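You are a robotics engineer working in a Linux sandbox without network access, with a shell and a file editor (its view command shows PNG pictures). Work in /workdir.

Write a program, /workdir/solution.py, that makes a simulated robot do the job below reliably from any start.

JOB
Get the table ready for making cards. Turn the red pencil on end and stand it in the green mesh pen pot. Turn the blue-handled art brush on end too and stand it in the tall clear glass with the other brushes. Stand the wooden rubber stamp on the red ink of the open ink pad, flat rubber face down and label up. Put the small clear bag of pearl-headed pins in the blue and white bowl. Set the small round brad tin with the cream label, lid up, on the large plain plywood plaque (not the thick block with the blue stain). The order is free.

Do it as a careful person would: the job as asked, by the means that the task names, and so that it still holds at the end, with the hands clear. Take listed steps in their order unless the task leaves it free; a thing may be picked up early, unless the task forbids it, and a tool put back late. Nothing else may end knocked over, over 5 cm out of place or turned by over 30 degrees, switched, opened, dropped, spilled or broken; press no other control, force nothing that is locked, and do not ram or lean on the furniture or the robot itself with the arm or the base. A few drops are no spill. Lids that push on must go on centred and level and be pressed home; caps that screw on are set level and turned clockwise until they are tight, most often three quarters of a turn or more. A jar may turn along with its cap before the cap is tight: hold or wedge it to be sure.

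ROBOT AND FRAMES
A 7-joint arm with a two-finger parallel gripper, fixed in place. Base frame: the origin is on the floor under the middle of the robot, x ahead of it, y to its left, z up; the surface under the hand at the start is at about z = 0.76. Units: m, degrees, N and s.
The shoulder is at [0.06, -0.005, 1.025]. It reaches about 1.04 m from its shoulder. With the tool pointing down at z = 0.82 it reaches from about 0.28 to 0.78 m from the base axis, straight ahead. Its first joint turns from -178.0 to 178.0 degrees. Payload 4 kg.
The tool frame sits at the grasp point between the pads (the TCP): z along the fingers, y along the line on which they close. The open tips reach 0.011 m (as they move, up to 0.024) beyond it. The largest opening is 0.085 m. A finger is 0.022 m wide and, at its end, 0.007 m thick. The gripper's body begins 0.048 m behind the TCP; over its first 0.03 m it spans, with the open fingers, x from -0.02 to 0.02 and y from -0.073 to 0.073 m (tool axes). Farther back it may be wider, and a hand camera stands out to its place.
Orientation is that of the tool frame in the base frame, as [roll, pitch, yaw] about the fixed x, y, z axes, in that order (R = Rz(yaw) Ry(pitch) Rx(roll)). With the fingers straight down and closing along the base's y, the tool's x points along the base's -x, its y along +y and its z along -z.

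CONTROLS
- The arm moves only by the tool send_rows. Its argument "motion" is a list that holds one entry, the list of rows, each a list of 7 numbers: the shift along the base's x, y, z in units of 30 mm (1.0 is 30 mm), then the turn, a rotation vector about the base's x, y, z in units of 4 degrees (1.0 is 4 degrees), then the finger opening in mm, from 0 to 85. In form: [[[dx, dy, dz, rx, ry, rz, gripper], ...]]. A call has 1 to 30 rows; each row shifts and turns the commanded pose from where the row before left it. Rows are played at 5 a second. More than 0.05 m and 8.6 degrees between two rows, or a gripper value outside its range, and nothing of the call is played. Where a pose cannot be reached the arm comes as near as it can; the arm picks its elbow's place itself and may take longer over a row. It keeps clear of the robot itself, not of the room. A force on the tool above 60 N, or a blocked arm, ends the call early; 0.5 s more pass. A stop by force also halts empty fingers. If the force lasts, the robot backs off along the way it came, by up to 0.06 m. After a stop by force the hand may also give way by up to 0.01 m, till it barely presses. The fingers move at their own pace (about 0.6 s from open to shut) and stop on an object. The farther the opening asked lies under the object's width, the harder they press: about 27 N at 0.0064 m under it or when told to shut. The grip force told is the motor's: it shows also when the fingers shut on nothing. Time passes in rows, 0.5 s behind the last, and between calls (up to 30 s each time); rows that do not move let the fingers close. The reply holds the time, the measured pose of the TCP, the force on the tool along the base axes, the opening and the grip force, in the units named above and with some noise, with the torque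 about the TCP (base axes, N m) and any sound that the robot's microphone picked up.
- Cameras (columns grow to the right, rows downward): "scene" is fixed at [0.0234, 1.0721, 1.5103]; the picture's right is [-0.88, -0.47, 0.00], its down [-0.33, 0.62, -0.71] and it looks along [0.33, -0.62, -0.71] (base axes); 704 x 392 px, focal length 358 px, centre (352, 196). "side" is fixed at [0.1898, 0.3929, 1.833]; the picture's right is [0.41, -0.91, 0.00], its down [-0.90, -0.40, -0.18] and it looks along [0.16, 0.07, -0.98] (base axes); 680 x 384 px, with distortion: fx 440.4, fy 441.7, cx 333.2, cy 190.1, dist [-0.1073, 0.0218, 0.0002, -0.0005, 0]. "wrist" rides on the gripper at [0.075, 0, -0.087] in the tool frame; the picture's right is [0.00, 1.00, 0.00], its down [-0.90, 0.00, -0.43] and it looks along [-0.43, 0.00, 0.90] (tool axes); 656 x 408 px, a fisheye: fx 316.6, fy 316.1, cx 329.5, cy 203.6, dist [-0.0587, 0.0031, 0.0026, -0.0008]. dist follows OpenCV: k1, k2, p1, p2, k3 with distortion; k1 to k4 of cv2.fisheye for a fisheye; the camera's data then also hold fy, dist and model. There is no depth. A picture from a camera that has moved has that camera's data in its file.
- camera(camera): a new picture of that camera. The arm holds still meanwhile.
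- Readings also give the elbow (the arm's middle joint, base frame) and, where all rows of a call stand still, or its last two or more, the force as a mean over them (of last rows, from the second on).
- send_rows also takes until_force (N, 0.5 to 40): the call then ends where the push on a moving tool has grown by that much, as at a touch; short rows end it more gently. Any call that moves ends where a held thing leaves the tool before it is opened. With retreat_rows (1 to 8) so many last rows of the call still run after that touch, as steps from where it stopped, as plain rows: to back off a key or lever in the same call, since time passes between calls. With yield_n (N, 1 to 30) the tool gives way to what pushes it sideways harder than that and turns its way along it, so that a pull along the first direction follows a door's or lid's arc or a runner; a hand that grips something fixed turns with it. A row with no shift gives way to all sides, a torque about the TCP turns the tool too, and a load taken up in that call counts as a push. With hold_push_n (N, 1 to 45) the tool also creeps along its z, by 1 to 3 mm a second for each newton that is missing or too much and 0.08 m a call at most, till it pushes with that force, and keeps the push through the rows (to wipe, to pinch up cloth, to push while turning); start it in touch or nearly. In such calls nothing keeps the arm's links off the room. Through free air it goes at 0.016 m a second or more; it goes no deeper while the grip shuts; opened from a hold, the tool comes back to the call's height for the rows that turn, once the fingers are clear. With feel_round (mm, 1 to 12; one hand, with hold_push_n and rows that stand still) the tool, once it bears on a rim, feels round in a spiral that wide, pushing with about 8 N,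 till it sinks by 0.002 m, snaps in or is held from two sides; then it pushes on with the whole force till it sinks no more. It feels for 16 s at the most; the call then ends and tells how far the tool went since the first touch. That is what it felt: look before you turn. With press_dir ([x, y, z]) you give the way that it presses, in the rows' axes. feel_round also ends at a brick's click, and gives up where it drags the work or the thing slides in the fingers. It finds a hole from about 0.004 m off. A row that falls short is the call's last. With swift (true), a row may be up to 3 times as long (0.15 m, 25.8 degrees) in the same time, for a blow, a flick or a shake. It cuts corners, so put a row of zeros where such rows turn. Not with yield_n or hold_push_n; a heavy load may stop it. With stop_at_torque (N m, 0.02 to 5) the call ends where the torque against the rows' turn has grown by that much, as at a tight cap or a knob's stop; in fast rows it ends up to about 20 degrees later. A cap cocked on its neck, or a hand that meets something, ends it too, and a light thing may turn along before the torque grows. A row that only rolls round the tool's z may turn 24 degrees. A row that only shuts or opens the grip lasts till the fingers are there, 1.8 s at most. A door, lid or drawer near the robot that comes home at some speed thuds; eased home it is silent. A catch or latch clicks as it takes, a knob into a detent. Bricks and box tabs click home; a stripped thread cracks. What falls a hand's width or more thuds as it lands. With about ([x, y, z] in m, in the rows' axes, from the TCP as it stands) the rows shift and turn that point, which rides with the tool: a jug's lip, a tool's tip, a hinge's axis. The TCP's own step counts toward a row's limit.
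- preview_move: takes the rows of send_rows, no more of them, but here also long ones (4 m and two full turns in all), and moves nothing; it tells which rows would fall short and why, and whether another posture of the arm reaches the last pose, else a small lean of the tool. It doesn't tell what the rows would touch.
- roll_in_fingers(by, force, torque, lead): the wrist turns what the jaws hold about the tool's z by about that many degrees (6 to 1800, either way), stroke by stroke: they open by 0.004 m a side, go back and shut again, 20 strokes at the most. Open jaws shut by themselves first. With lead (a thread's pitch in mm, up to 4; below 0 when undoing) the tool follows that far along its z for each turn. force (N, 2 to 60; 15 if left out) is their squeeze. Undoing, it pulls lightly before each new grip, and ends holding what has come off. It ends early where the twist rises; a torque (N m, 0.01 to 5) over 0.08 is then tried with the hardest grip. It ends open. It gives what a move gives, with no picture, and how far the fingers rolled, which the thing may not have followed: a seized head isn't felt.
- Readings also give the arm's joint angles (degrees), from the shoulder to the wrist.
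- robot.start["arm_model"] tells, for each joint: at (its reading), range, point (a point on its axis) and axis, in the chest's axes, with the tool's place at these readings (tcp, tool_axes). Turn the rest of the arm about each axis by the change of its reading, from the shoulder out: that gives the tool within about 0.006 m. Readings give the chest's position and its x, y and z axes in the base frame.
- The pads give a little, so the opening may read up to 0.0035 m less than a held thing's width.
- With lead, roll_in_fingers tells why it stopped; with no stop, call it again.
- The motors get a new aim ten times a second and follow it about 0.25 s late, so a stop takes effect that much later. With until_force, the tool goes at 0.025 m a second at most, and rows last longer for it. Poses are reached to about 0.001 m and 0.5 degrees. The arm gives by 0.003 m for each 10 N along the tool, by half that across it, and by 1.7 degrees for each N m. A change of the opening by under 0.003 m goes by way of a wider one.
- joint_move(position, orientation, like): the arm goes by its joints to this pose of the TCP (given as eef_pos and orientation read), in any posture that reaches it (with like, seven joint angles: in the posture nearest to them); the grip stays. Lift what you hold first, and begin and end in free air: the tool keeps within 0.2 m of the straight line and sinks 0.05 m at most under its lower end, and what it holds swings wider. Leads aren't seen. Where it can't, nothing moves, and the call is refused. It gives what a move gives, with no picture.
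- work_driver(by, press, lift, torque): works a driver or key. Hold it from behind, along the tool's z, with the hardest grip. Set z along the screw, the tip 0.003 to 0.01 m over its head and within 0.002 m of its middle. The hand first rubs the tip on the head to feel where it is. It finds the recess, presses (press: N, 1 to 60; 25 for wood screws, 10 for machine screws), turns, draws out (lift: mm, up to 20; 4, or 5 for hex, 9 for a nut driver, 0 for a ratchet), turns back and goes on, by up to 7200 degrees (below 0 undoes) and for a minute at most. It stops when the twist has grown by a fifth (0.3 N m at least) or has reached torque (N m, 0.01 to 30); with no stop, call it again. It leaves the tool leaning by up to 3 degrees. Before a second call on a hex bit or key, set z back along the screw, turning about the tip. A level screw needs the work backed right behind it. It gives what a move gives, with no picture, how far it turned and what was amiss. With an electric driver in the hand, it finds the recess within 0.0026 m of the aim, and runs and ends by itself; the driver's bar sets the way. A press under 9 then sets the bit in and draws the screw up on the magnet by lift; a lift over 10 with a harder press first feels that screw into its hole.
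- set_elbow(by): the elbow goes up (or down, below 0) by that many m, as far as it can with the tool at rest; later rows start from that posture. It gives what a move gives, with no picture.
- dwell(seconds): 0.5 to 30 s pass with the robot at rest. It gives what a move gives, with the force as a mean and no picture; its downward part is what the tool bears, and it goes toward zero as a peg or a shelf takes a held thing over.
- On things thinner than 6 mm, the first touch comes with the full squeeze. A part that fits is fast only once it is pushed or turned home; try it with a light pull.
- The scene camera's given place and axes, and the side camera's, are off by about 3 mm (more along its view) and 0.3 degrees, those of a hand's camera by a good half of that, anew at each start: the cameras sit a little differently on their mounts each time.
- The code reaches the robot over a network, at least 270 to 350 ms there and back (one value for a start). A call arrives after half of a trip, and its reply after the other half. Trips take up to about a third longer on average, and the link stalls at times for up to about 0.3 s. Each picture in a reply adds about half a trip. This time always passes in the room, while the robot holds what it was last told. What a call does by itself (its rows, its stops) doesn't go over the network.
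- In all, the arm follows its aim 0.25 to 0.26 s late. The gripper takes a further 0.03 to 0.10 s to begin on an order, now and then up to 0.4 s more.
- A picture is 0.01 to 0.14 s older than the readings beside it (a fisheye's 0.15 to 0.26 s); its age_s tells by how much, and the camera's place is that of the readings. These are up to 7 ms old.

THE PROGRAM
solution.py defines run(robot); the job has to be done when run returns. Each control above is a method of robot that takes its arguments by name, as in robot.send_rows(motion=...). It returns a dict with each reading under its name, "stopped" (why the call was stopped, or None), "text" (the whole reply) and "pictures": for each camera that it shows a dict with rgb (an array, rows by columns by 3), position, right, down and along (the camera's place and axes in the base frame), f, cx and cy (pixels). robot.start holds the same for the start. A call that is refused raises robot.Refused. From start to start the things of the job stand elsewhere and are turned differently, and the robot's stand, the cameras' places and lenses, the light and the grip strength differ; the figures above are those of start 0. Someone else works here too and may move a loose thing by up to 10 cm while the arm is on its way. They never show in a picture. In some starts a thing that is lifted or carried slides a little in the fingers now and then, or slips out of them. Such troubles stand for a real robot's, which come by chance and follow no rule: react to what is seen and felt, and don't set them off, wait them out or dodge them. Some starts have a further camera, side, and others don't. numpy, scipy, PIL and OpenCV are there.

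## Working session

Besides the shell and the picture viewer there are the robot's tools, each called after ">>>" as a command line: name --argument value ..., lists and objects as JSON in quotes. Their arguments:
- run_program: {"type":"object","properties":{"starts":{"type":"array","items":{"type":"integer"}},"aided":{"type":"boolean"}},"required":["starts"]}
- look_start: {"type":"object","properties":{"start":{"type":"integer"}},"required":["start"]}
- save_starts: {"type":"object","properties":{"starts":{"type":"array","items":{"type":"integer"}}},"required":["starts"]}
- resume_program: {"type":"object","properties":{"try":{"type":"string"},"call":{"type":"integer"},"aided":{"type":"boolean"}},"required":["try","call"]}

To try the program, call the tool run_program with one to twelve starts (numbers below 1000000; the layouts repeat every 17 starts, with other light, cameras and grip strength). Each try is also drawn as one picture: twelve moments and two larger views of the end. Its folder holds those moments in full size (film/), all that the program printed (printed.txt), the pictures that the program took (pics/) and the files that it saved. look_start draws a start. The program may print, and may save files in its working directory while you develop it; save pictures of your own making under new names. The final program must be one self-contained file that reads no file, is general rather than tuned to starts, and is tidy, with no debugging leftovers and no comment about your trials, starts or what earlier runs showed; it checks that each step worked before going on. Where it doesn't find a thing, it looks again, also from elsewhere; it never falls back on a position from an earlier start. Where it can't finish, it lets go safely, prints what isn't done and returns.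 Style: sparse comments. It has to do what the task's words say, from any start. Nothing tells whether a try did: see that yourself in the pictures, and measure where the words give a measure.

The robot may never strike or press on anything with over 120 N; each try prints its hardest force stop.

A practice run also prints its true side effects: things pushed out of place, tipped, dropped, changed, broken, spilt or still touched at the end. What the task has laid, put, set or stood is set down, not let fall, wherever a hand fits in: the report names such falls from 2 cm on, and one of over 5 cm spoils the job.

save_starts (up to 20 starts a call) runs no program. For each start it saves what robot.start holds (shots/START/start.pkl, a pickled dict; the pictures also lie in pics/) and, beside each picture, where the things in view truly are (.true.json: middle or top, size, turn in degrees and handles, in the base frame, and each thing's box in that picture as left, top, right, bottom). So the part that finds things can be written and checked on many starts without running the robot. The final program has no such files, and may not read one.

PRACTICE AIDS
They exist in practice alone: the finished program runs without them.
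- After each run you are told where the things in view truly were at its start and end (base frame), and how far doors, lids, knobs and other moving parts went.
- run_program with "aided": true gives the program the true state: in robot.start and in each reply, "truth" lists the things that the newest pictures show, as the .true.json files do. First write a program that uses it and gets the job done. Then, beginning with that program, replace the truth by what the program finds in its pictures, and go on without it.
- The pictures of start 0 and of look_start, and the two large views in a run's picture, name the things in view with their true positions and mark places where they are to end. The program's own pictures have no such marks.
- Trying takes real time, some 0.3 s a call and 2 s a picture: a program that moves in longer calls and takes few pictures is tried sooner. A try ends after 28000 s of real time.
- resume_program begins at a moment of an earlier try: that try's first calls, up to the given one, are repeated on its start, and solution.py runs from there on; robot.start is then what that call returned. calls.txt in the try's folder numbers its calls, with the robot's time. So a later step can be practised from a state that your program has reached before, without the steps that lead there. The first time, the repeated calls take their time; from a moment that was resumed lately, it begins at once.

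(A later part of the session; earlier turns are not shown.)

```bash
cd /workdir && cat src/c_things.py src/c_eyes.py
```

```text
# ---------------------------------------------------------------- the things

HEIGHT = {"stamp": 0.028, "pad": 0.014, "tin": 0.022, "plaque": 0.009, "bag": 0.046, "bowl": 0.06,
          "brush": 0.01, "glass": 0.15, "pencil": 0.008, "pot": 0.098}
LENGTH = {"brush": 0.225, "pencil": 0.172}
FLOOR = {"pad": 0.014, "plaque": 0.009, "bowl": 0.022, "glass": 0.013, "pot": 0.004}
PLACE = {"stamp": "pad", "tin": "plaque", "bag": "bowl", "brush": "glass", "pencil": "pot"}


def block(length, width, height):
    return np.vstack([sheet(length, width, z) for z in line(0.002, height, 0.01)])


def cup(bottom, top, height):
    return np.vstack([ring(bottom + (top - bottom) * z / height, z) for z in line(0, height, 0.007)])


def rod(name):
    return line([-LENGTH[name] / 2, 0, HEIGHT[name] / 2], [LENGTH[name] / 2, 0, HEIGHT[name] / 2])


# Surface points in each thing's own frame: the origin is under its middle, x runs along its length
# (toward the bristles of the brush and the point of the pencil).
SHAPE = {"stamp": block(0.062, 0.032, 0.028), "plaque": block(0.12, 0.08, 0.009),
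         "pad": np.vstack([block(0.11, 0.072, 0.016), sheet(0.11, 0.072, 0.008) + [0, 0.072, 0]]),
         "tin": np.vstack([cup(0.034, 0.036, 0.022), cup(0.01, 0.024, 0.022)]),
         "bag": np.vstack([block(0.062, 0.06, 0.012), block(0.062, 0.012, 0.046) + [0, 0.024, 0]]),
         "bowl": np.vstack([ring(r, 0.008 + 0.052 * (r / 0.064) ** 2.6) for r in line(0.008, 0.064, 0.002)]),
         "glass": cup(0.026, 0.032, 0.15), "pot": cup(0.038, 0.04, 0.098),
         "brush": rod("brush"), "pencil": rod("pencil")}
# The room that the brushes in the glass may take up, till they have been looked at.
CROWN = cup(0.03, 0.042, 0.09) + 0.15 * UP


@dataclass
class Thing:
    name: str
    at: np.ndarray
    yaw: float = 0.0
    score: float = 1.0
    seen: float = 1.0
    sharp: float = 1.0
    contents: np.ndarray = field(default_factory=lambda: np.zeros((0, 3)))

    def spot(self):
        return np.r_[self.at, self.yaw]

    def place(self, local):
        return self.at + local @ spin(self.yaw).T

    def local(self, points):
        return (points - self.at) @ spin(self.yaw)

    def points(self):
        return np.vstack([self.place(SHAPE[self.name]), self.at + self.contents])

    def apart(self, other):
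        return np.linalg.norm((self.place(SHAPE[self.name]) - other.place(SHAPE[self.name]))[:, :2], axis=1).max()


@dataclass
class Hold:
    """Where a held thing's frame sits in the tool frame."""
    name: str
    at: np.ndarray
    matrix: np.ndarray
    width: float

    @classmethod
    def taking(cls, thing, pose, width):
        return cls(thing.name, to_tool(pose, thing.at), axes(pose).T @ spin(thing.yaw), width)

    def place(self, local):
        return self.at + local @ self.matrix.T

    def balls(self):
        points = SHAPE[self.name]
        points = points[::max(1, len(points) // 60)]
        return np.column_stack([self.place(points), np.full(len(points), 0.005)])

    def points(self, pose):
        return to_base(pose, self.place(SHAPE[self.name]))

    def frame(self, pose):
        return to_base(pose, self.at[None])[0], axes(pose) @ self.matrix

    def pose_for(self, local, place, matrix):
        """The pose that turns the thing to `matrix` and brings its point `local` to `place`."""
        turn = matrix @ self.matrix.T
        return pose_of(place - turn @ self.place(local), turn)


# ---------------------------------------------------------------- what the things look like

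def frame(x, y, z, step=0.008):
    corners = np.array([[x, y, z], [-x, y, z], [-x, -y, z], [x, -y, z], [x, y, z]])
    return np.vstack([line(a, b, step)[:-1] for a, b in zip(corners[:-1], corners[1:])])


def strip(start, end, ys=(0,), step=0.008):
    return np.vstack([line([start, y, 0.004], [end, y, 0.004], step) for y in ys])


def rings(radii, z, count=32):
    return np.vstack([ring(radius, z, count) for radius in radii])


def beads(*which):
    return np.vstack([PEARLS[i] + ring(0.003, 0, 5) for i in which])


PEARLS = np.array([[0.1, -9.2, 5.3], [-13, -8.1, 5.2], [-25.1, 14.8, 12.9], [11.6, -12.3, 5.3], [23.1, -16.9, 4.9],
                   [27.6, -4.1, 5.4], [-23, 24.8, 29.6], [-7.2, 25.1, 31.4], [-16.1, 24.2, 14.2]]) / 1000

# The turns to try, and the cues (map, points, poor mean, good mean). The first cue holds at any turn
# and only narrows the search.
TURNS = {"stamp": range(0, 180, 10), "pad": range(0, 360, 8), "plaque": range(0, 180, 8), "bag": range(0, 360, 8),
         "brush": range(0, 360, 2), "pencil": range(0, 360, 3)}
CROSSING = np.vstack([ring(0.002, 0.004, 4), ring(0.014, 0.004, 20)])
CUES = {
    "stamp": [("wood", ring(0.011, 0.028, 8), 0.3, 0.5), ("spot", sheet(0.036, 0.008, 0.028, 0.004), 0.2, 0.45),
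              ("wood", frame(0.028, 0.013, 0.028), 0.5, 0.75), ("wood", frame(0.044, 0.029, 0.028), 0.55, 0.3),
              ("spot", frame(0.0235, 0.0105, 0.028, 0.004), 0.5, 0.3)],
    "pad": [("red", ring(0.026, 0.014, 12), 0.1, 0.2), ("red", frame(0.045, 0.026, 0.014, 0.02), 0.45, 0.7),
            ("dark", sheet(0.08, 0.04, 0.005, 0.04) + [0, 0.072, 0], 0.05, 0.3),
            ("red", frame(0.06, 0.041, 0.014), 0.4, 0.15), ("dark", frame(0.052, 0.033, 0.014), 0.25, 0.5)],
    "plaque": [("wood", rings((0.038, 0.052), 0.009, 8), 0.15, 0.25), ("wood", frame(0.055, 0.035, 0.009, 0.02), 0.45, 0.7),
               ("wood", frame(0.067, 0.047, 0.009), 0.3, 0.1), ("line", frame(0.052, 0.033, 0.009), 0.16, 0.08)],
    "tin": [("label", ring(0.019, 0.022, 8), 0.15, 0.3), ("label", rings((0.012, 0.02, 0.026), 0.022, 12), 0.25, 0.55),
            ("wood", ring(0.02, 0.022, 16), 0.4, 0.1), ("line", ring(0.02, 0.022), 0.07, 0.03),
            ("print", rings((0.003, 0.008, 0.013), 0.022, 12), 0.04, 0.11), ("red", rings((0.003, 0.01), 0.022, 8), 0.25, 0.1),
            ("spot", ring(0.0315, 0.022), 0.04, 0.14)],
    "bag": [("spot", rings((0.012, 0.024), 0.008, 7), 0.12, 0.2), ("red", beads(1, 2), 0.1, 0.3),
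            ("wood", beads(0), 0.3, 0.65), ("spot", beads(3, 4, 5), 0.25, 0.5), ("spot", beads(6, 7, 8), 0.25, 0.45),
            ("red", beads(3, 4, 5), 0.2, 0.08), ("wood", beads(3, 4, 5), 0.3, 0.1), ("spot", ring(0.05, 0.004), 0.35, 0.18)],
    "bowl": [("rim", ring(0.064, 0.06, 16), 0.1, 0.2), ("rim", ring(0.064, 0.06, 64), 0.14, 0.28),
             ("rim", rings((0.04, 0.05, 0.057), 0.06), 0.1, 0.04), ("dark", ring(0.055, 0.06), 0.6, 0.3)],
    "pot": [("green", ring(0.039, 0.098, 12), 0.2, 0.3), ("green", ring(0.039, 0.098, 48), 0.22, 0.42),
            ("green", ring(0.047, 0.098), 0.55, 0.35), ("green", rings((0.015, 0.03), 0.006, 12), 0.3, 0.6)],
    "glass": [("line", ring(0.0313, 0.15, 16), 0.15, 0.3), ("line", ring(0.0313, 0.15, 64), 0.25, 0.48),
              ("line", rings((0.026, 0.037), 0.15), 0.36, 0.22), ("green", ring(0.0313, 0.15), 0.25, 0.1),
              ("red", np.vstack([rings((0.008, 0.016, 0.022), z, 16) for z in (0.08, 0.11, 0.14)]), -0.06, 0.06)],
    "brush": [("blue", CROSSING, 0.06, 0.12), ("blue", strip(-0.03, 0.048, (-0.002, 0.002), 0.015), 0.3, 0.55),
              ("blue", strip(-0.104, -0.035, (-0.0015, 0, 0.0015), 0.015), 0.05, 0.25),
              ("blue", strip(-0.1, 0.05, (-0.011, 0.011)), 0.3, 0.12), ("blue", strip(0.06, 0.11), 0.4, 0.15),
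              ("wood", strip(0.088, 0.102, step=0.003), 0.05, 0.35)],
    "pencil": [("red", CROSSING, 0.06, 0.12), ("red", strip(-0.058, 0.068, (-0.002, 0.002), 0.02), 0.3, 0.5),
               ("red", strip(0.005, 0.068, (-0.003, 0, 0.003), 0.015), 0.08, 0.25),
               ("red", strip(-0.058, -0.005, (-0.003, 0, 0.003), 0.015), 0.08, 0.25),
               ("red", strip(-0.06, 0.07, (-0.01, 0.01)), 0.3, 0.12), ("red", strip(0.082, 0.1, step=0.003), 0.2, 0.06),
               ("red", strip(-0.073, -0.067, step=0.002), 0.4, 0.15), ("red", strip(-0.084, -0.079, step=0.002), 0.03, 0.2),
               ("red", strip(-0.11, -0.094, step=0.003), 0.3, 0.1)]}

# Edges (map, points on the thing, points just off it) give the exact place.
EDGES = {
    "stamp": [("wood", frame(0.03, 0.015, 0.028, 0.003), frame(0.0325, 0.0175, 0.028, 0.003)),
              ("spot", frame(0.0185, 0.0045, 0.028, 0.001), frame(0.0225, 0.008, 0.028, 0.001))],
    "pad": [("red", frame(0.05, 0.031, 0.014, 0.004), frame(0.0535, 0.0345, 0.014, 0.004)),
            ("dark", frame(0.0515, 0.0325, 0.014, 0.004), frame(0.0555, 0.0365, 0.014, 0.004))],
    "plaque": [("wood", frame(0.0588, 0.0388, 0.009, 0.004), frame(0.0615, 0.0415, 0.009, 0.004))],
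    "tin": [("light", ring(0.0267, 0.022, 64), ring(0.0295, 0.022, 64)), ("cream", ring(0.0267, 0.022, 64), ring(0.0295, 0.022, 64))],
    "bag": [("spot", beads(*range(9)), ring(0.046, 0.004)), ("red", beads(1, 2), beads(0)), ("wood", beads(0), beads(1, 3))],
    "bowl": [("blue line", ring(0.064, 0.06, 96), ring(0.061, 0.06, 96))],
    "pot": [("green", ring(0.039, 0.096, 64), ring(0.0425, 0.096, 64)),
            ("line", ring(0.039, 0.096, 64), rings((0.035, 0.043), 0.096))],
    "glass": [("line", ring(0.0313, 0.15, 96), rings((0.0283, 0.0343), 0.15, 48))],
    "brush": [("blue", strip(-0.105, 0.05, (-0.002, 0, 0.002), 0.004), strip(-0.105, 0.05, (-0.006, -0.004, 0.004, 0.006))),
              ("blue", strip(0.047, 0.052, step=0.001), strip(0.054, 0.059, step=0.001)),
              ("wood", strip(0.085, 0.09, step=0.001), strip(0.078, 0.083, step=0.001))],
    "pencil": [("red", strip(-0.06, 0.07, (-0.003, 0, 0.003), 0.004), strip(-0.06, 0.07, (-0.007, -0.005, 0.005, 0.007))),
               ("red", strip(-0.061, -0.056, step=0.001), strip(-0.069, -0.064, step=0.001)),
               ("red", strip(0.066, 0.071, step=0.001), strip(0.074, 0.079, step=0.001))]}
SHARP = {"stamp": 0.7, "pad": 0.6, "plaque": 0.3, "tin": 0.35, "bag": 1.7, "bowl": 0.22, "pot": 0.55, "glass": 0.3,
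         "brush": 1.2, "pencil": 1.6}
PAINT = {"brush": ("blue", -0.112, 0.053), "pencil": ("red", -0.062, 0.072)}
SEAT = {"pad": (0.05, 0.033), "plaque": (0.058, 0.038), "bowl": (0.035, 0.035)}
FOUND = 0.3


def frames_of(spots):
    """The frames of things that lie level at the spots [x, y, z, yaw]."""
    return spots[:, :3], spin(spots[:, 3])


def grid(low, high, step):
    x, y = np.meshgrid(np.arange(low[0], high[0], step), np.arange(low[1], high[1], step))
    return np.column_stack([x.ravel(), y.ravel(), np.full(x.size, TABLE), np.zeros(x.size)])


def cue_value(views, cue, frames, unseen=0.5):
    kind, points, poor, good = cue
    mean, share = read(views, kind, points, frames)
    trust = ramp(share, 0.05, 0.3)
    return trust * (0.02 + 0.98 * ramp(mean, poor, good)) + (1 - trust) * unseen


def sharpness(views, edges, frames):
    total = 0.0
    for kind, on, off in edges:
        (inside, share), (outside, other) = read(views, kind, on, frames), read(views, kind, off, frames)
        total = total + (inside - outside) * ramp(np.minimum(share, other), 0.05, 0.15)
    return total


def fitted(views, name, spot):
    """The thing at the spot nearby where its edges lie best on the pictures, approached in ever finer steps."""
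    turn = np.degrees(1 / np.linalg.norm(SHAPE[name][:, :2], axis=1).max())
    moves = np.array(list(product((0, -1, 1), (0, -1, 1), (0,), (0, -turn, turn) if name in TURNS else (0,))))
    for step in (0.003, 0.0015, 0.0007, 0.0003):
        for _ in range(3):
            spots = spot + step * moves
            sharp = sharpness(views, EDGES[name], frames_of(spots))
            spot = spots[np.argmax(sharp)]
            if np.argmax(sharp) == 0:
                break
    frames = frames_of(spot[None])
    score = np.prod([cue_value(views, cue, frames) for cue in CUES[name][1:]]) * ramp(sharp.max() / SHARP[name], 0.5, 1)
    seen = read(views, *EDGES[name][0][:2], frames)[1][0]
    return Thing(name, spot[:3], spot[3], score, seen, sharp.max())


def search(views, name, spots, hint=None):
    """The best match for a thing that lies about one of the spots, or None; less is asked of it at the hint."""
    first, *others = CUES[name]
    turns = np.array(TURNS.get(name, [0]))
    spots = np.repeat(spots[cue_value(views, first, frames_of(spots), unseen=0.0) > 0.1], len(turns), axis=0)
    spots[:, 3], values = np.resize(turns, len(spots)), np.ones(len(spots))
    for cue in others:
        if len(spots):
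            values = values * cue_value(views, cue, frames_of(spots))
            spots, values = spots[values > 0.025], values[values > 0.025]
    matches = []
    if hint is not None:
        match = fitted(views, name, hint.spot())
        matches.append(replace(match, score=min(1, (3 if match.apart(hint) < 0.01 else 1) * match.score)))
    if len(spots):
        values = np.sqrt(values) * sharpness(views, EDGES[name], frames_of(spots))
    while len(spots) and len(matches) < 5:
        start = spots[np.argmax(values)]
        matches.append(fitted(views, name, start))
        apart = (np.linalg.norm(spots[:, :2] - start[:2], axis=1) > 0.012) | (np.abs(wrap(spots[:, 3] - start[3])) > 30)
        spots, values = spots[apart], values[apart]
    matches = [match for match in matches if match.score > FOUND]
    return max(matches, key=lambda match: np.sqrt(match.score * match.seen) * match.sharp, default=None)


def brushes_in(views, glass):
    """Points along the brushes that stand in the glass, from its foot, found by their heads of bristles."""
    spots = grid(glass.at - 0.06, glass.at + 0.06, 0.0015)
    head = line([0, 0, 0.214], [0, 0, 0.226], 0.003)
    reads = [read([view], "wood", head, frames_of(spots)) for view in views]
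    values = np.min([np.where(share > 0.5, mean, 0.6) for mean, share in reads], axis=0)
    values = values * (np.sum([share > 0.5 for _, share in reads], axis=0) > 1)
    places, brushes = spots[:, :3] - glass.at, []
    while values.max() > 0.35:
        top = places[np.argmax(values)]
        group = (np.linalg.norm(places - top, axis=1) < 0.008) & (values > 0)
        top = np.average(places[group], axis=0, weights=values[group])
        crossing = top * min(0.85, 0.027 / np.linalg.norm(top)) + 0.15 * UP
        slope = (top + 0.22 * UP - crossing) / 0.07
        brushes.append(line(crossing - 0.137 * slope, crossing + 0.09 * slope))
        values[group] = 0
    print('     heads', [b[-5].round(3).tolist() for b in brushes])  # dev
    return np.vstack(brushes + [np.zeros((0, 3))])


def standing_rod(views, name, holder):
    """How clearly a rod of the right colour stands in the holder, and points along it from the holder's foot."""
    inner, mouth = (0.02, 0.028) if holder.name == "glass" else (0.034, 0.036)
    feet, crossings = ([p for p in grid((-r, -r), (r + 0.001, r + 0.001), step)[:, :3] - TABLE * UP if np.linalg.norm(p) <= r]
                       for r, step in ((inner, 0.006), (mouth, 0.003)))
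    feet, crossings = np.swapaxes(list(product(feet, crossings)), 0, 1)
    feet = feet + FLOOR[holder.name] * UP
    along = unit(crossings + HEIGHT[holder.name] * UP - feet)
    across = unit(np.cross(along, [1, 0, 0]))
    frames = holder.at + feet, np.stack([along, across, np.cross(along, across)], -1)
    start, end = (0.09, 0.16) if name == "brush" else (0.06, 0.145)
    core = line([start, 0, 0], [end, 0, 0], 0.008)
    flanks = np.vstack([core[::2] + offset for offset in np.roll(ring(0.01, 0, 6), 1, axis=1)])
    values = np.mean([sharpness([view], [(PAINT[name][0], core, flanks)], frames) for view in views], axis=0)
    best = np.argmax(values)
    return values[best], line(feet[best], feet[best] + LENGTH[name] * along[best])


def regripped(view, hold):
    """The hold on a rod as the picture shows it, after a slide along itself or a swing between the pads."""
    kind, start, end = PAINT[hold.name]
    paint = np.array([[start, 0, 0.005 if hold.name == "brush" else 0.008], [end, 0, 0.008]])
    steps = np.outer(np.arange(0.001, 0.012, 0.001), [1, 0, 0])
    edges = [(kind, paint[0] + steps, paint[0] - steps), (kind, paint[1] - steps, paint[1] + steps),
             (kind, line(*paint), np.vstack([paint[0] - 3 * steps, paint[1] + steps]))]
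    body, along = hold.place(SHAPE[hold.name]), hold.matrix[:, 0]
    pivot = body[np.argmin(np.linalg.norm(body - 0.015 * UP, axis=1))]
    slides, swings = np.array(list(product(np.linspace(-0.04, 0.04, 81), np.linspace(-30, 30, 121)))).T
    turns = Rotation.from_euler("y", swings, degrees=True).as_matrix()
    places = pivot + np.einsum("nij,nj->ni", turns, hold.at - pivot + slides[:, None] * along)
    frames = to_base(view.pose, places), axes(view.pose) @ turns @ hold.matrix
    spread = view.of_hand(**{kind: cv2.dilate(view.maps[kind], np.ones((1, 11)))})
    values = sharpness([spread], edges, frames) - 8 * np.abs(slides) - 0.01 * np.abs(swings)
    best = np.argmax(values)
    print('    ', hold.name, 'slide', slides[best].round(4), swings[best], values[best].round(2), values[len(values) // 2].round(2))  # dev
    return replace(hold, at=places[best], matrix=turns[best] @ hold.matrix) if values[best] > 1.3 else hold


def finger_outline(grown):
    """Points of the tool frame along those edges of the open fingers that the camera sees against the table."""
    inner, side, tip = 0.0422 - grown, 0.0096 + grown, 0.0099 + grown
    edges = np.vstack([line([-side, inner, -0.02], [-side, inner, 0.004], 0.003),
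                       line([-0.007, inner, tip], [0.008, inner, tip], 0.002),
                       line([side, 0.044, tip], [side, 0.049, tip], 0.0007)])
    return np.vstack([edges, edges * [1, -1, 1]])


def camera_error(views):
    """How far the camera sits off its stated place (tool frame), from where it sees the open fingers."""
    view = views[0].of_hand(light=np.mean([view.maps["light"] for view in views], axis=0))
    error, moves = np.zeros(3), np.array(list(product(range(-5, 6), repeat=3)))
    for step, band in ((0.0016, 0.0016), (0.0005, 0.0005), (0.00015, 0.0005)):
        errors = error + step * moves
        frames = to_base(view.pose, -errors), np.tile(axes(view.pose), (len(errors), 1, 1))
        contrast = sharpness([view], [("light", finger_outline(band), finger_outline(-band))], frames)
        error = errors[np.argmax(contrast)]
    print('     camera', (1000 * error).round(1), contrast.max().round(2))  # dev
    return error * (contrast.max() > 0.15)


class Eyes:
    """Takes pictures with the hand camera and keeps track of where the things are."""

    def __init__(self, robot, pilot):
        self.robot, self.pilot = robot, pilot
        self.things = {}
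        self.error = np.zeros(3)
        self.unfit = None

    def look(self):
        reply = self.robot.camera(camera="wrist")
        dev_log(self, reply)  # dev
        return View(reply["pictures"]["wrist"], self.pilot.pose, self.pilot.width, self.error)

    def calibrate(self, views):
        self.error = camera_error(views)
        for view in views:
            view.position += axes(view.pose) @ self.error

    def seated(self, name, spots):
        """Raises the spots on the pad, on the plaque and in the bowl to the height at which a thing rests there."""
        for seat, half in SEAT.items():
            if name in PLACE and seat in self.things:
                on = (np.abs(self.things[seat].local(spots[:, :3])[:, :2]) < half).all(1)
                spots[on, 2] = TABLE + FLOOR[seat]
        return spots

    def uncovered(self, name, views):
        """The views without what is hidden by a thing that has been set on this one."""
        for load, seat in PLACE.items():
            if seat == name and load in self.things and name in self.things and self.things[load].at[2] > TABLE + 0.004:
                views = [view.behind(self.things[load].points()) for view in views]
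        return views

    def keep(self, found):
        known = self.things.get(found.name)
        if known:
            period = 180 if found.name in ("stamp", "plaque") else 360
            found.yaw, found.contents = known.yaw + wrap(found.yaw - known.yaw, period), known.contents
        elif found.name == "glass":
            found.contents = CROWN
        self.things[found.name] = found

    def find(self, name, views):
        """Looks for a thing all over the table, and tells whether it was found."""
        spots = grid((0.1, -0.5), (1.0, 1.0), 0.003)
        spots = spots[np.linalg.norm(spots[:, :2] - SHOULDER[:2], axis=1) < 0.98]
        found = search(self.uncovered(name, views), name, self.seated(name, spots))
        print('     find', name, found and (found.spot().round(3).tolist(), round(float(found.score), 2), round(float(found.seen), 2), round(float(found.sharp), 2)))  # dev
        if found:
            self.keep(found)
        return found is not None

    def locate(self, name, views):
        """The thing as the views show it near its last known place; at a new place it has to be in full sight."""
        known = self.things[name]
        spots = self.seated(name, grid(known.at - 0.13, known.at + 0.13, 0.003))
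        found = search(self.uncovered(name, views), name, spots, known)
        if found and (np.linalg.norm((found.at - known.at)[:2]) < 0.012 or found.score > 0.5 and found.seen > 0.7):
            return found
        return None

    def refresh(self, name, views):
        """Notes where the thing is now; returns how far that is from its last known place, or None if unseen."""
        known, found = self.things[name], self.locate(name, views)
        print('     refresh', name, found and (found.spot().round(3).tolist(), round(float(found.score), 2), round(float(found.seen), 2), round(float(found.sharp), 2), round(1000 * float(np.linalg.norm(found.at - known.at)), 1)))  # dev
        if found is None:
            return None
        self.keep(found)
        return found.apart(known)

    def hidden(self, name, view):
        return read([view], *EDGES[name][0][:2], frames_of(self.things[name].spot()[None]))[1][0] < 0.35

    def watch(self, view, *but):
        """Notes the other things nearby that the view shows at a new place, and tells whether there were any."""
        moved = False
        for name, known in list(self.things.items()):
            if name not in but and np.linalg.norm(known.at - view.position) < 0.5:
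                found = self.locate(name, [view])
                if found and np.linalg.norm(found.at - known.at) > 0.03:
                    print('     watch', name, known.at.round(3), found.at.round(3))  # dev
                    self.keep(found)
                    moved = True
        return moved

    def chart(self, views):
        """Notes where there is no bare table to lay a thing on, leaving aside the known things."""
        spots = grid((0.0, -0.6), (1.1, 1.1), 0.01)
        plain, share = read(views, "plain", sheet(0.008, 0.008, 0, 0.008), frames_of(spots))
        known = cKDTree(np.vstack([thing.points()[:, :2] for thing in self.things.values()] + [SHOULDER[:2]]))
        self.unfit = cKDTree(spots[(plain * share < 0.55) & (known.query(spots[:, :2])[0] > 0.025), :2])

    def bare(self, thing):
        return self.unfit.query(thing.points()[:, :2])[0].min() > 0.015

    def shows_inside(self, name, views):
        """Whether the views show a rod standing in its holder, or the bag lying in the bowl."""
        target = self.things[PLACE[name]]
        if name in LENGTH:
            clearness, body = standing_rod(views, name, target)
            print('     standing', name, round(float(clearness), 2), body[[0, -1]].round(3).tolist())  # dev
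            if clearness > 0.4:
                self.things.pop(name, None)
                target.contents = np.vstack([target.contents, body])
            return clearness > 0.4
        filled = read(views, "spot", rings((0.006, 0.016, 0.026), 0.032), frames_of(target.spot()[None]))[0][0]
        print('     filled', round(float(filled), 2))  # dev
        return filled > 0.12

    def rests_on(self, name):
        """Whether the stamp is wholly on the ink, or the tin well on the plaque."""
        offsets = np.abs(self.things[PLACE[name]].local(self.things[name].place(SHAPE[name]))[:, :2]).max(0)
        print('     offsets', name, offsets.round(4))  # dev
        return (offsets < ((0.05, 0.031) if name == "stamp" else (0.064, 0.048))).all()
```

```bash
cd /workdir && cat src/d_pilot.py src/e_plan.py src/x_dev.py build.sh
```

```text
# ---------------------------------------------------------------- moving

class Pilot:
    """Moves the hand and keeps the latest readings."""

    def __init__(self, robot):
        self.robot = robot
        self.arm = Arm(robot.start)
        self.aim = OPEN
        self.note(robot.start)

    def note(self, reply):
        if "eef_pos" in reply:
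            matrix = Rotation.from_euler("xyz", reply["orientation"], degrees=True).as_matrix()
            self.pose = pose_of(reply["eef_pos"], matrix)
            self.width = reply["grip_width"]
            self.force, self.time = np.array(reply["ft_force"]), reply.get('time_s')  # dev
            self.q = np.radians(reply["joint angles"])
        return reply.get("stopped")

    def rows(self, poses):
        poses = np.vstack([self.pose, poses])
        matrices = axes(poses)
        turns = Rotation.from_matrix(matrices[1:] @ np.swapaxes(matrices[:-1], 1, 2)).as_rotvec(degrees=True)
        return np.column_stack([np.diff(poses[:, :3], axis=0) / 0.03, turns / 4,
                                np.full(len(turns), 1000 * self.aim)]).tolist()

    def play(self, poses, **options):
        """Follows the poses; returns why it stopped early, if it did."""
        for part in np.array_split(poses, -(-len(poses) // 30)):
            reply = self.robot.send_rows(motion=[self.rows(part)], **options)
            stopped = self.note(reply)
            if stopped:
                return stopped
            if "out of reach" in reply["text"] or np.linalg.norm(self.pose[:3] - part[-1, :3]) > 0.02:
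                print('DBG', len(part), part[-1].round(4), self.pose.round(4), reply['text'])  # dev
                raise FellShort("the arm fell short")
        return None

    def near(self, goal):
        goal = np.array(goal, float)
        goal[3] = self.pose[3] + wrap(goal[3] - self.pose[3])
        return goal

    def follow(self, poses):
        stopped = self.play(poses)
        if stopped:
            raise Trouble(f"a move was stopped ({stopped})")

    def move(self, *goals, step=0.03, turn=6.0):
        self.follow(sampled([self.pose] + [self.near(goal) for goal in goals], step, turn))

    def feel(self, goal, force=4.0, step=0.004):
        """Moves toward the goal until something is touched, and tells whether it was."""
        stopped = self.play(sampled([self.pose, self.near(goal)], step, 3.0), until_force=force)
        if stopped: print('     feel:', stopped, (self.pose - self.near(goal))[:3].round(4), self.force)  # dev
        return bool(stopped)

    def land(self, goal, force):
        """Lowers the hand till it touches near the goal; returns how far above the goal that was, or None."""
        touched = self.feel(shifted(goal, 0.005 * UP), force + 1) or self.feel(shifted(goal, -0.014 * UP), force, 0.0012)
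        return self.pose[2] - goal[2] if touched else None

    def fingers(self, width, rows=1):
        aims = np.linspace(self.width, width, rows + 1)[1:]
        self.aim = width
        self.note(self.robot.send_rows(motion=[[[0, 0, 0, 0, 0, 0, 1000 * min(w, OPEN)] for w in aims]]))

    def reaches(self, waypoints):
        poses = sampled([self.pose] + list(waypoints), 0.12, 25.0)
        try:
            return "fall short" not in self.robot.preview_move(motion=[self.rows(poses)])["text"]
        except self.robot.Refused:
            return False

    def jump(self, pose, q):
        orientation = Rotation.from_matrix(axes(pose)).as_euler("xyz", degrees=True)
        try:
            stopped = self.note(self.robot.joint_move(position=pose[:3].tolist(), orientation=orientation.tolist(),
                                                      like=np.degrees(q).tolist()))
        except self.robot.Refused:
            print('DBG refused', sys.exc_info()[1])  # dev
            return False
        if stopped:
            raise Trouble(f"a move was stopped ({stopped})")
        return True


# ---------------------------------------------------------------- choosing grips and ways to set down

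GRIP_STATION = {"brush": 0.069, "pencil": 0.054}


@dataclass
class Option:
    """A chain of poses that leads from free air to a grip or a release."""
    poses: np.ndarray
    opening: float
    cost: float
    width: float = 0.0

    def __post_init__(self):
        self.poses[:, 3] = self.poses[0, 3] + wrap(self.poses[:, 3] - self.poses[0, 3])


def above(pose, back=0.045, up=0.045):
    return shifted(pose, up * UP - back * axes(pose)[:, 2])


def viewpoint(camera, head, tilt):
    return pose_with(CAMERA, np.array(camera, float), head, tilt)


def viewpoints(thing, tall):
    """The places to look at a thing from close by; those from which `tall` points hide it cost more."""
    height = {"glass": 0.45, "pot": 0.34}.get(thing.name, 0.29 if thing.name in LENGTH else 0.26)
    options = []
    for back, turn, more in product((0.13, 0.19) if thing.name == "glass" else (-0.03, 0.02, 0.08, 0.14, 0.2),
                                    (0, -45, 45), (0, 0.07, 0.14)):
        head, middle = outward(thing.at) + turn, thing.at + HEIGHT[thing.name] * UP
        camera = thing.at - back * level(head) + (height + more) * UP
        tilt = 16 + np.degrees(np.arctan2(back, camera[2] - middle[2]))
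        hidden = tall.gaps(line(middle, camera)).min() < 0.02
        options.append(Option(viewpoint(camera, head, tilt)[None], OPEN,
                              8 * abs(back - 0.02) + abs(turn) / 70 + 10 * more + 2 * hidden))
    return options


def grip_at(point, head, tilt, width, opening, cost):
    """A grip whose lowest finger corner comes to the height of `point`, with the pads astride it."""
    t = np.radians(tilt)
    if width < 0.02:
        local = np.array([-0.011 * min(1, tilt / 20), 0, tip_reach(width)])
        rise = 0.011 * np.sin(t) * (1 - min(1, tilt / 20))
    else:
        local = np.array([-0.004 * np.sin(t), 0, tip_reach(width) - 0.009])
        rise = 0.009 * np.cos(t) + (0.011 - 0.004 * np.sin(t)) * np.sin(t)
    pose = pose_with(local, point + rise * UP, head, tilt)
    return Option(np.array([above(pose), above(pose, 0.015, 0.015), pose]), opening, cost, width)


def grips(thing, flat=False):
    """The ways to take a thing; `flat` ones only serve to lay it down elsewhere."""
    name, at, yaw = thing.name, thing.at, thing.yaw
    tilts = (0, 8, 15, 22, 30, 38, 46)
    if name == "stamp":
        return [grip_at(at + 0.007 * UP, yaw + 90 * k, tilt, *((0.062, OPEN) if k % 2 else (0.032, 0.058)),
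                        0.5 * (k % 2) + abs(tilt - 15) / 40) for k in range(4) for tilt in tilts]
    if name == "tin":
        return [grip_at(at + 0.005 * UP, outward(at) + turn, tilt, 0.071, OPEN, abs(turn) / 60 + abs(tilt - 15) / 40)
                for turn in range(-90, 91, 15) for tilt in tilts]
    if name == "bag":
        ends, slope = thing.place(np.array([[0, 0.013, 0.01], [0, 0.008, 0.003]]))
        return [grip_at(ends, yaw + 90 * k, tilt, 0.06, OPEN, abs(tilt - 15) / 40) if k % 2 else
                grip_at(slope, yaw + 90 * k, tilt, 0.043, 0.078, 3 + abs(tilt - 15) / 40)
                for k in range(4) for tilt in tilts]
    if flat:
        return [grip_at(thing.place(np.array([station, 0, 0.001])), yaw + turn, tilt, 0.008, 0.03,
                        20 * abs(station - 0.01) + tilt / 30)
                for station in (-0.035, -0.01, 0.01, 0.035) for turn in (0, 180) for tilt in (0, 20, 35)]
    ends, best = ((1,), 55) if name == "brush" else ((1, -1), 48)
    return [grip_at(thing.place(np.array([end * GRIP_STATION[name], 0, 0.001])), yaw + 90 + 90 * end, best + more,
                    0.008, 0.03, abs(more) / 10 + 0.2 * (end > 0)) for end in ends for more in (-6, -3, 0, 4)]


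def upright(ahead, lean, top):
    """A rod's frame: on end with its end `top` up, leaning by the level vector `lean` (radians)."""
    x = top * unit(UP + lean)
    y = unit(np.cross(x, level(ahead)))
    return np.column_stack([x, y, np.cross(x, y)])


def top_end(hold):
    return 1.0 if hold.matrix[0, 0] + hold.matrix[2, 0] < 0 else -1.0


def foot_of(hold):
    return np.array([-top_end(hold) * LENGTH[hold.name] / 2, 0, HEIGHT[hold.name] / 2])


def free_side(glass):
    """The level direction in which the mouth of the glass is farthest from the brushes in it."""
    standing = glass.contents[glass.contents[:, 2] > 0.13]
    if not len(standing):
        return -level(outward(glass.at))
    sides = level(np.arange(0, 360, 10.0))
    gaps = np.linalg.norm(0.018 * sides[:, None, :2] - standing[:, :2], axis=2)
    return sides[np.argmax(gaps.min(1) + 0.3 * gaps.mean(1))]


def standings(hold, holder):
    """The ways to stand a held rod in its holder, where it ends leaning lightly toward the rim.

    The hand turns about the rod on the way down, so that it can end beside what stands there already.
    """
    top, foot, options = top_end(hold), foot_of(hold), []
    glass = holder.name == "glass"
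    free, height = free_side(holder), HEIGHT[holder.name]
    for turn in range(-120, 121, 8):
        first, last = outward(holder.at) + np.clip(turn, -48, 48), outward(holder.at) + turn
        side, offset, lean = (free, 0.006, 0.09) if glass else (level(last), 0.021, 0.1)
        mouth, inside, down = (hold.pose_for(foot, holder.at + out * side + z * UP, upright(ahead, slope * side, top))
                               for out, z, ahead, slope in ((0.006, height + 0.02, first, 0), (0.006, 0.55 * height, last, 0),
                                                            (offset, FLOOR[holder.name], last, lean)))
        entries = [0.1 * UP, *(0.05 * level(first + np.array([180, 90, -90])))] if glass else [0.01 * UP]
        for entry in entries:
            porch = shifted(mouth, entry)
            gate = shifted(porch, -(0.06 if glass else 0.04) * level(first))
            options.append(Option(np.array([gate, porch, mouth, inside, down]), hold.width + 0.016,
                                  abs(turn) / 160 + 3 * entry[2]))
    return options


def settings(hold, spot, yaws, cost=0.0, tips=(0,)):
    """The ways to set a held thing down level at a spot, or tipped by a few degrees about the jaws' line."""
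    options = []
    for yaw in yaws:
        for tip in tips:
            pose = hold.pose_for(np.zeros(3), spot, spin(yaw))
            pose = pose_with(hold.at, spot + abs(tip) * 0.0004 * UP, pose[3], pose[4] + tip, pose[5])
            hover = shifted(above(pose, 0.02, 0.055), -0.03 * (hold.name != "bag") * level(pose[3]))
            options.append(Option(np.array([hover, above(pose, 0.003, 0.02), pose]), min(OPEN, hold.width + 0.016),
                                  cost + abs(tip) / 20 + abs(wrap(pose[3] - outward(spot))) / 120))
    return options


def placings(hold, target):
    if hold.name in LENGTH:
        return standings(hold, target)
    spot = target.at + FLOOR[target.name] * UP
    if hold.name == "stamp":
        return [option for skew in (0, -6, 6, -12, 12)
                for option in settings(hold, spot, target.yaw + skew + np.array([0, 180]), abs(skew) / 8)]
    ahead = outward(spot) - bearing(hold.matrix[0])
    return settings(hold, spot, ahead + np.arange(-75, 76, 15), tips=(0, -12, 12, 24) if hold.name == "bag" else (0,))


import json, sys, builtins
np.set_printoptions(suppress=True, linewidth=200)
DEV = dict(log=[])
NAMES = {"rubber stamp": "stamp", "ink pad": "pad", "round brad tin": "tin", "plywood plaque": "plaque", "bag of pearl pins": "bag",
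         "cereal bowl": "bowl", "art brush": "brush", "tall glass": "glass", "pencil": "pencil", "pen pot": "pot"}
def print(*a):
    if a[0].startswith(' '):
        with open('dev.txt', 'a') as f: builtins.print(f"[{len(DEV['log']) - 1}]", *a, file=f)
    else:
        builtins.print(f"[{len(DEV['log']) - 1}]", *a)
        with open('dev.txt', 'a') as f: builtins.print(f"[{len(DEV['log']) - 1}] !!!", *a, file=f)
def dev_start(job): DEV['job'] = job
def dev_log(eyes, r):
    job = DEV['job']; h = job.hold; pic = r['pictures']['wrist']; pilot = eyes.pilot
    for t in r.get('truth', []):
        if h and NAMES.get(t['name']) == h.name and 'centre' in t:
            d = to_tool(pilot.pose, np.array(t['centre'])) - h.place(np.array([0, 0, HEIGHT[h.name] / 2]))
            if .006 < np.linalg.norm(d) < .06 and not (h.name == 'brush' and np.linalg.norm(d) > .02): print('     TRUE SLIDE', h.name, d.round(4), t['tilt'], pilot.width)
    tag = '/'.join(sys._getframe(i).f_code.co_name for i in (3, 4, 5))
    DEV['log'].append(dict(pose=pilot.pose.tolist(), width=pilot.width, time=pilot.time, truth=r.get('truth', []), tag=tag,
        hold=h and dict(name=h.name, at=h.at.tolist(), matrix=h.matrix.tolist()), things={n: t.spot().tolist() for n, t in eyes.things.items()},
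        pic={k: np.array(v).tolist() for k, v in pic.items() if k != 'rgb'}))
    json.dump(DEV['log'], open('views.json', 'w'))
#!/bin/bash
# build.sh dev | final
cd /workdir
F="src/a_geometry.py src/b_view.py src/c_things.py src/c_eyes.py src/d_pilot.py src/e_plan.py src/f_job.py"
if [ "$1" = dev ]; then cat $F src/x_dev.py > solution.py; else cat $F | grep -v '# dev$' > solution.py; fi
python3 -c "import solution" && wc -l solution.py && date
```

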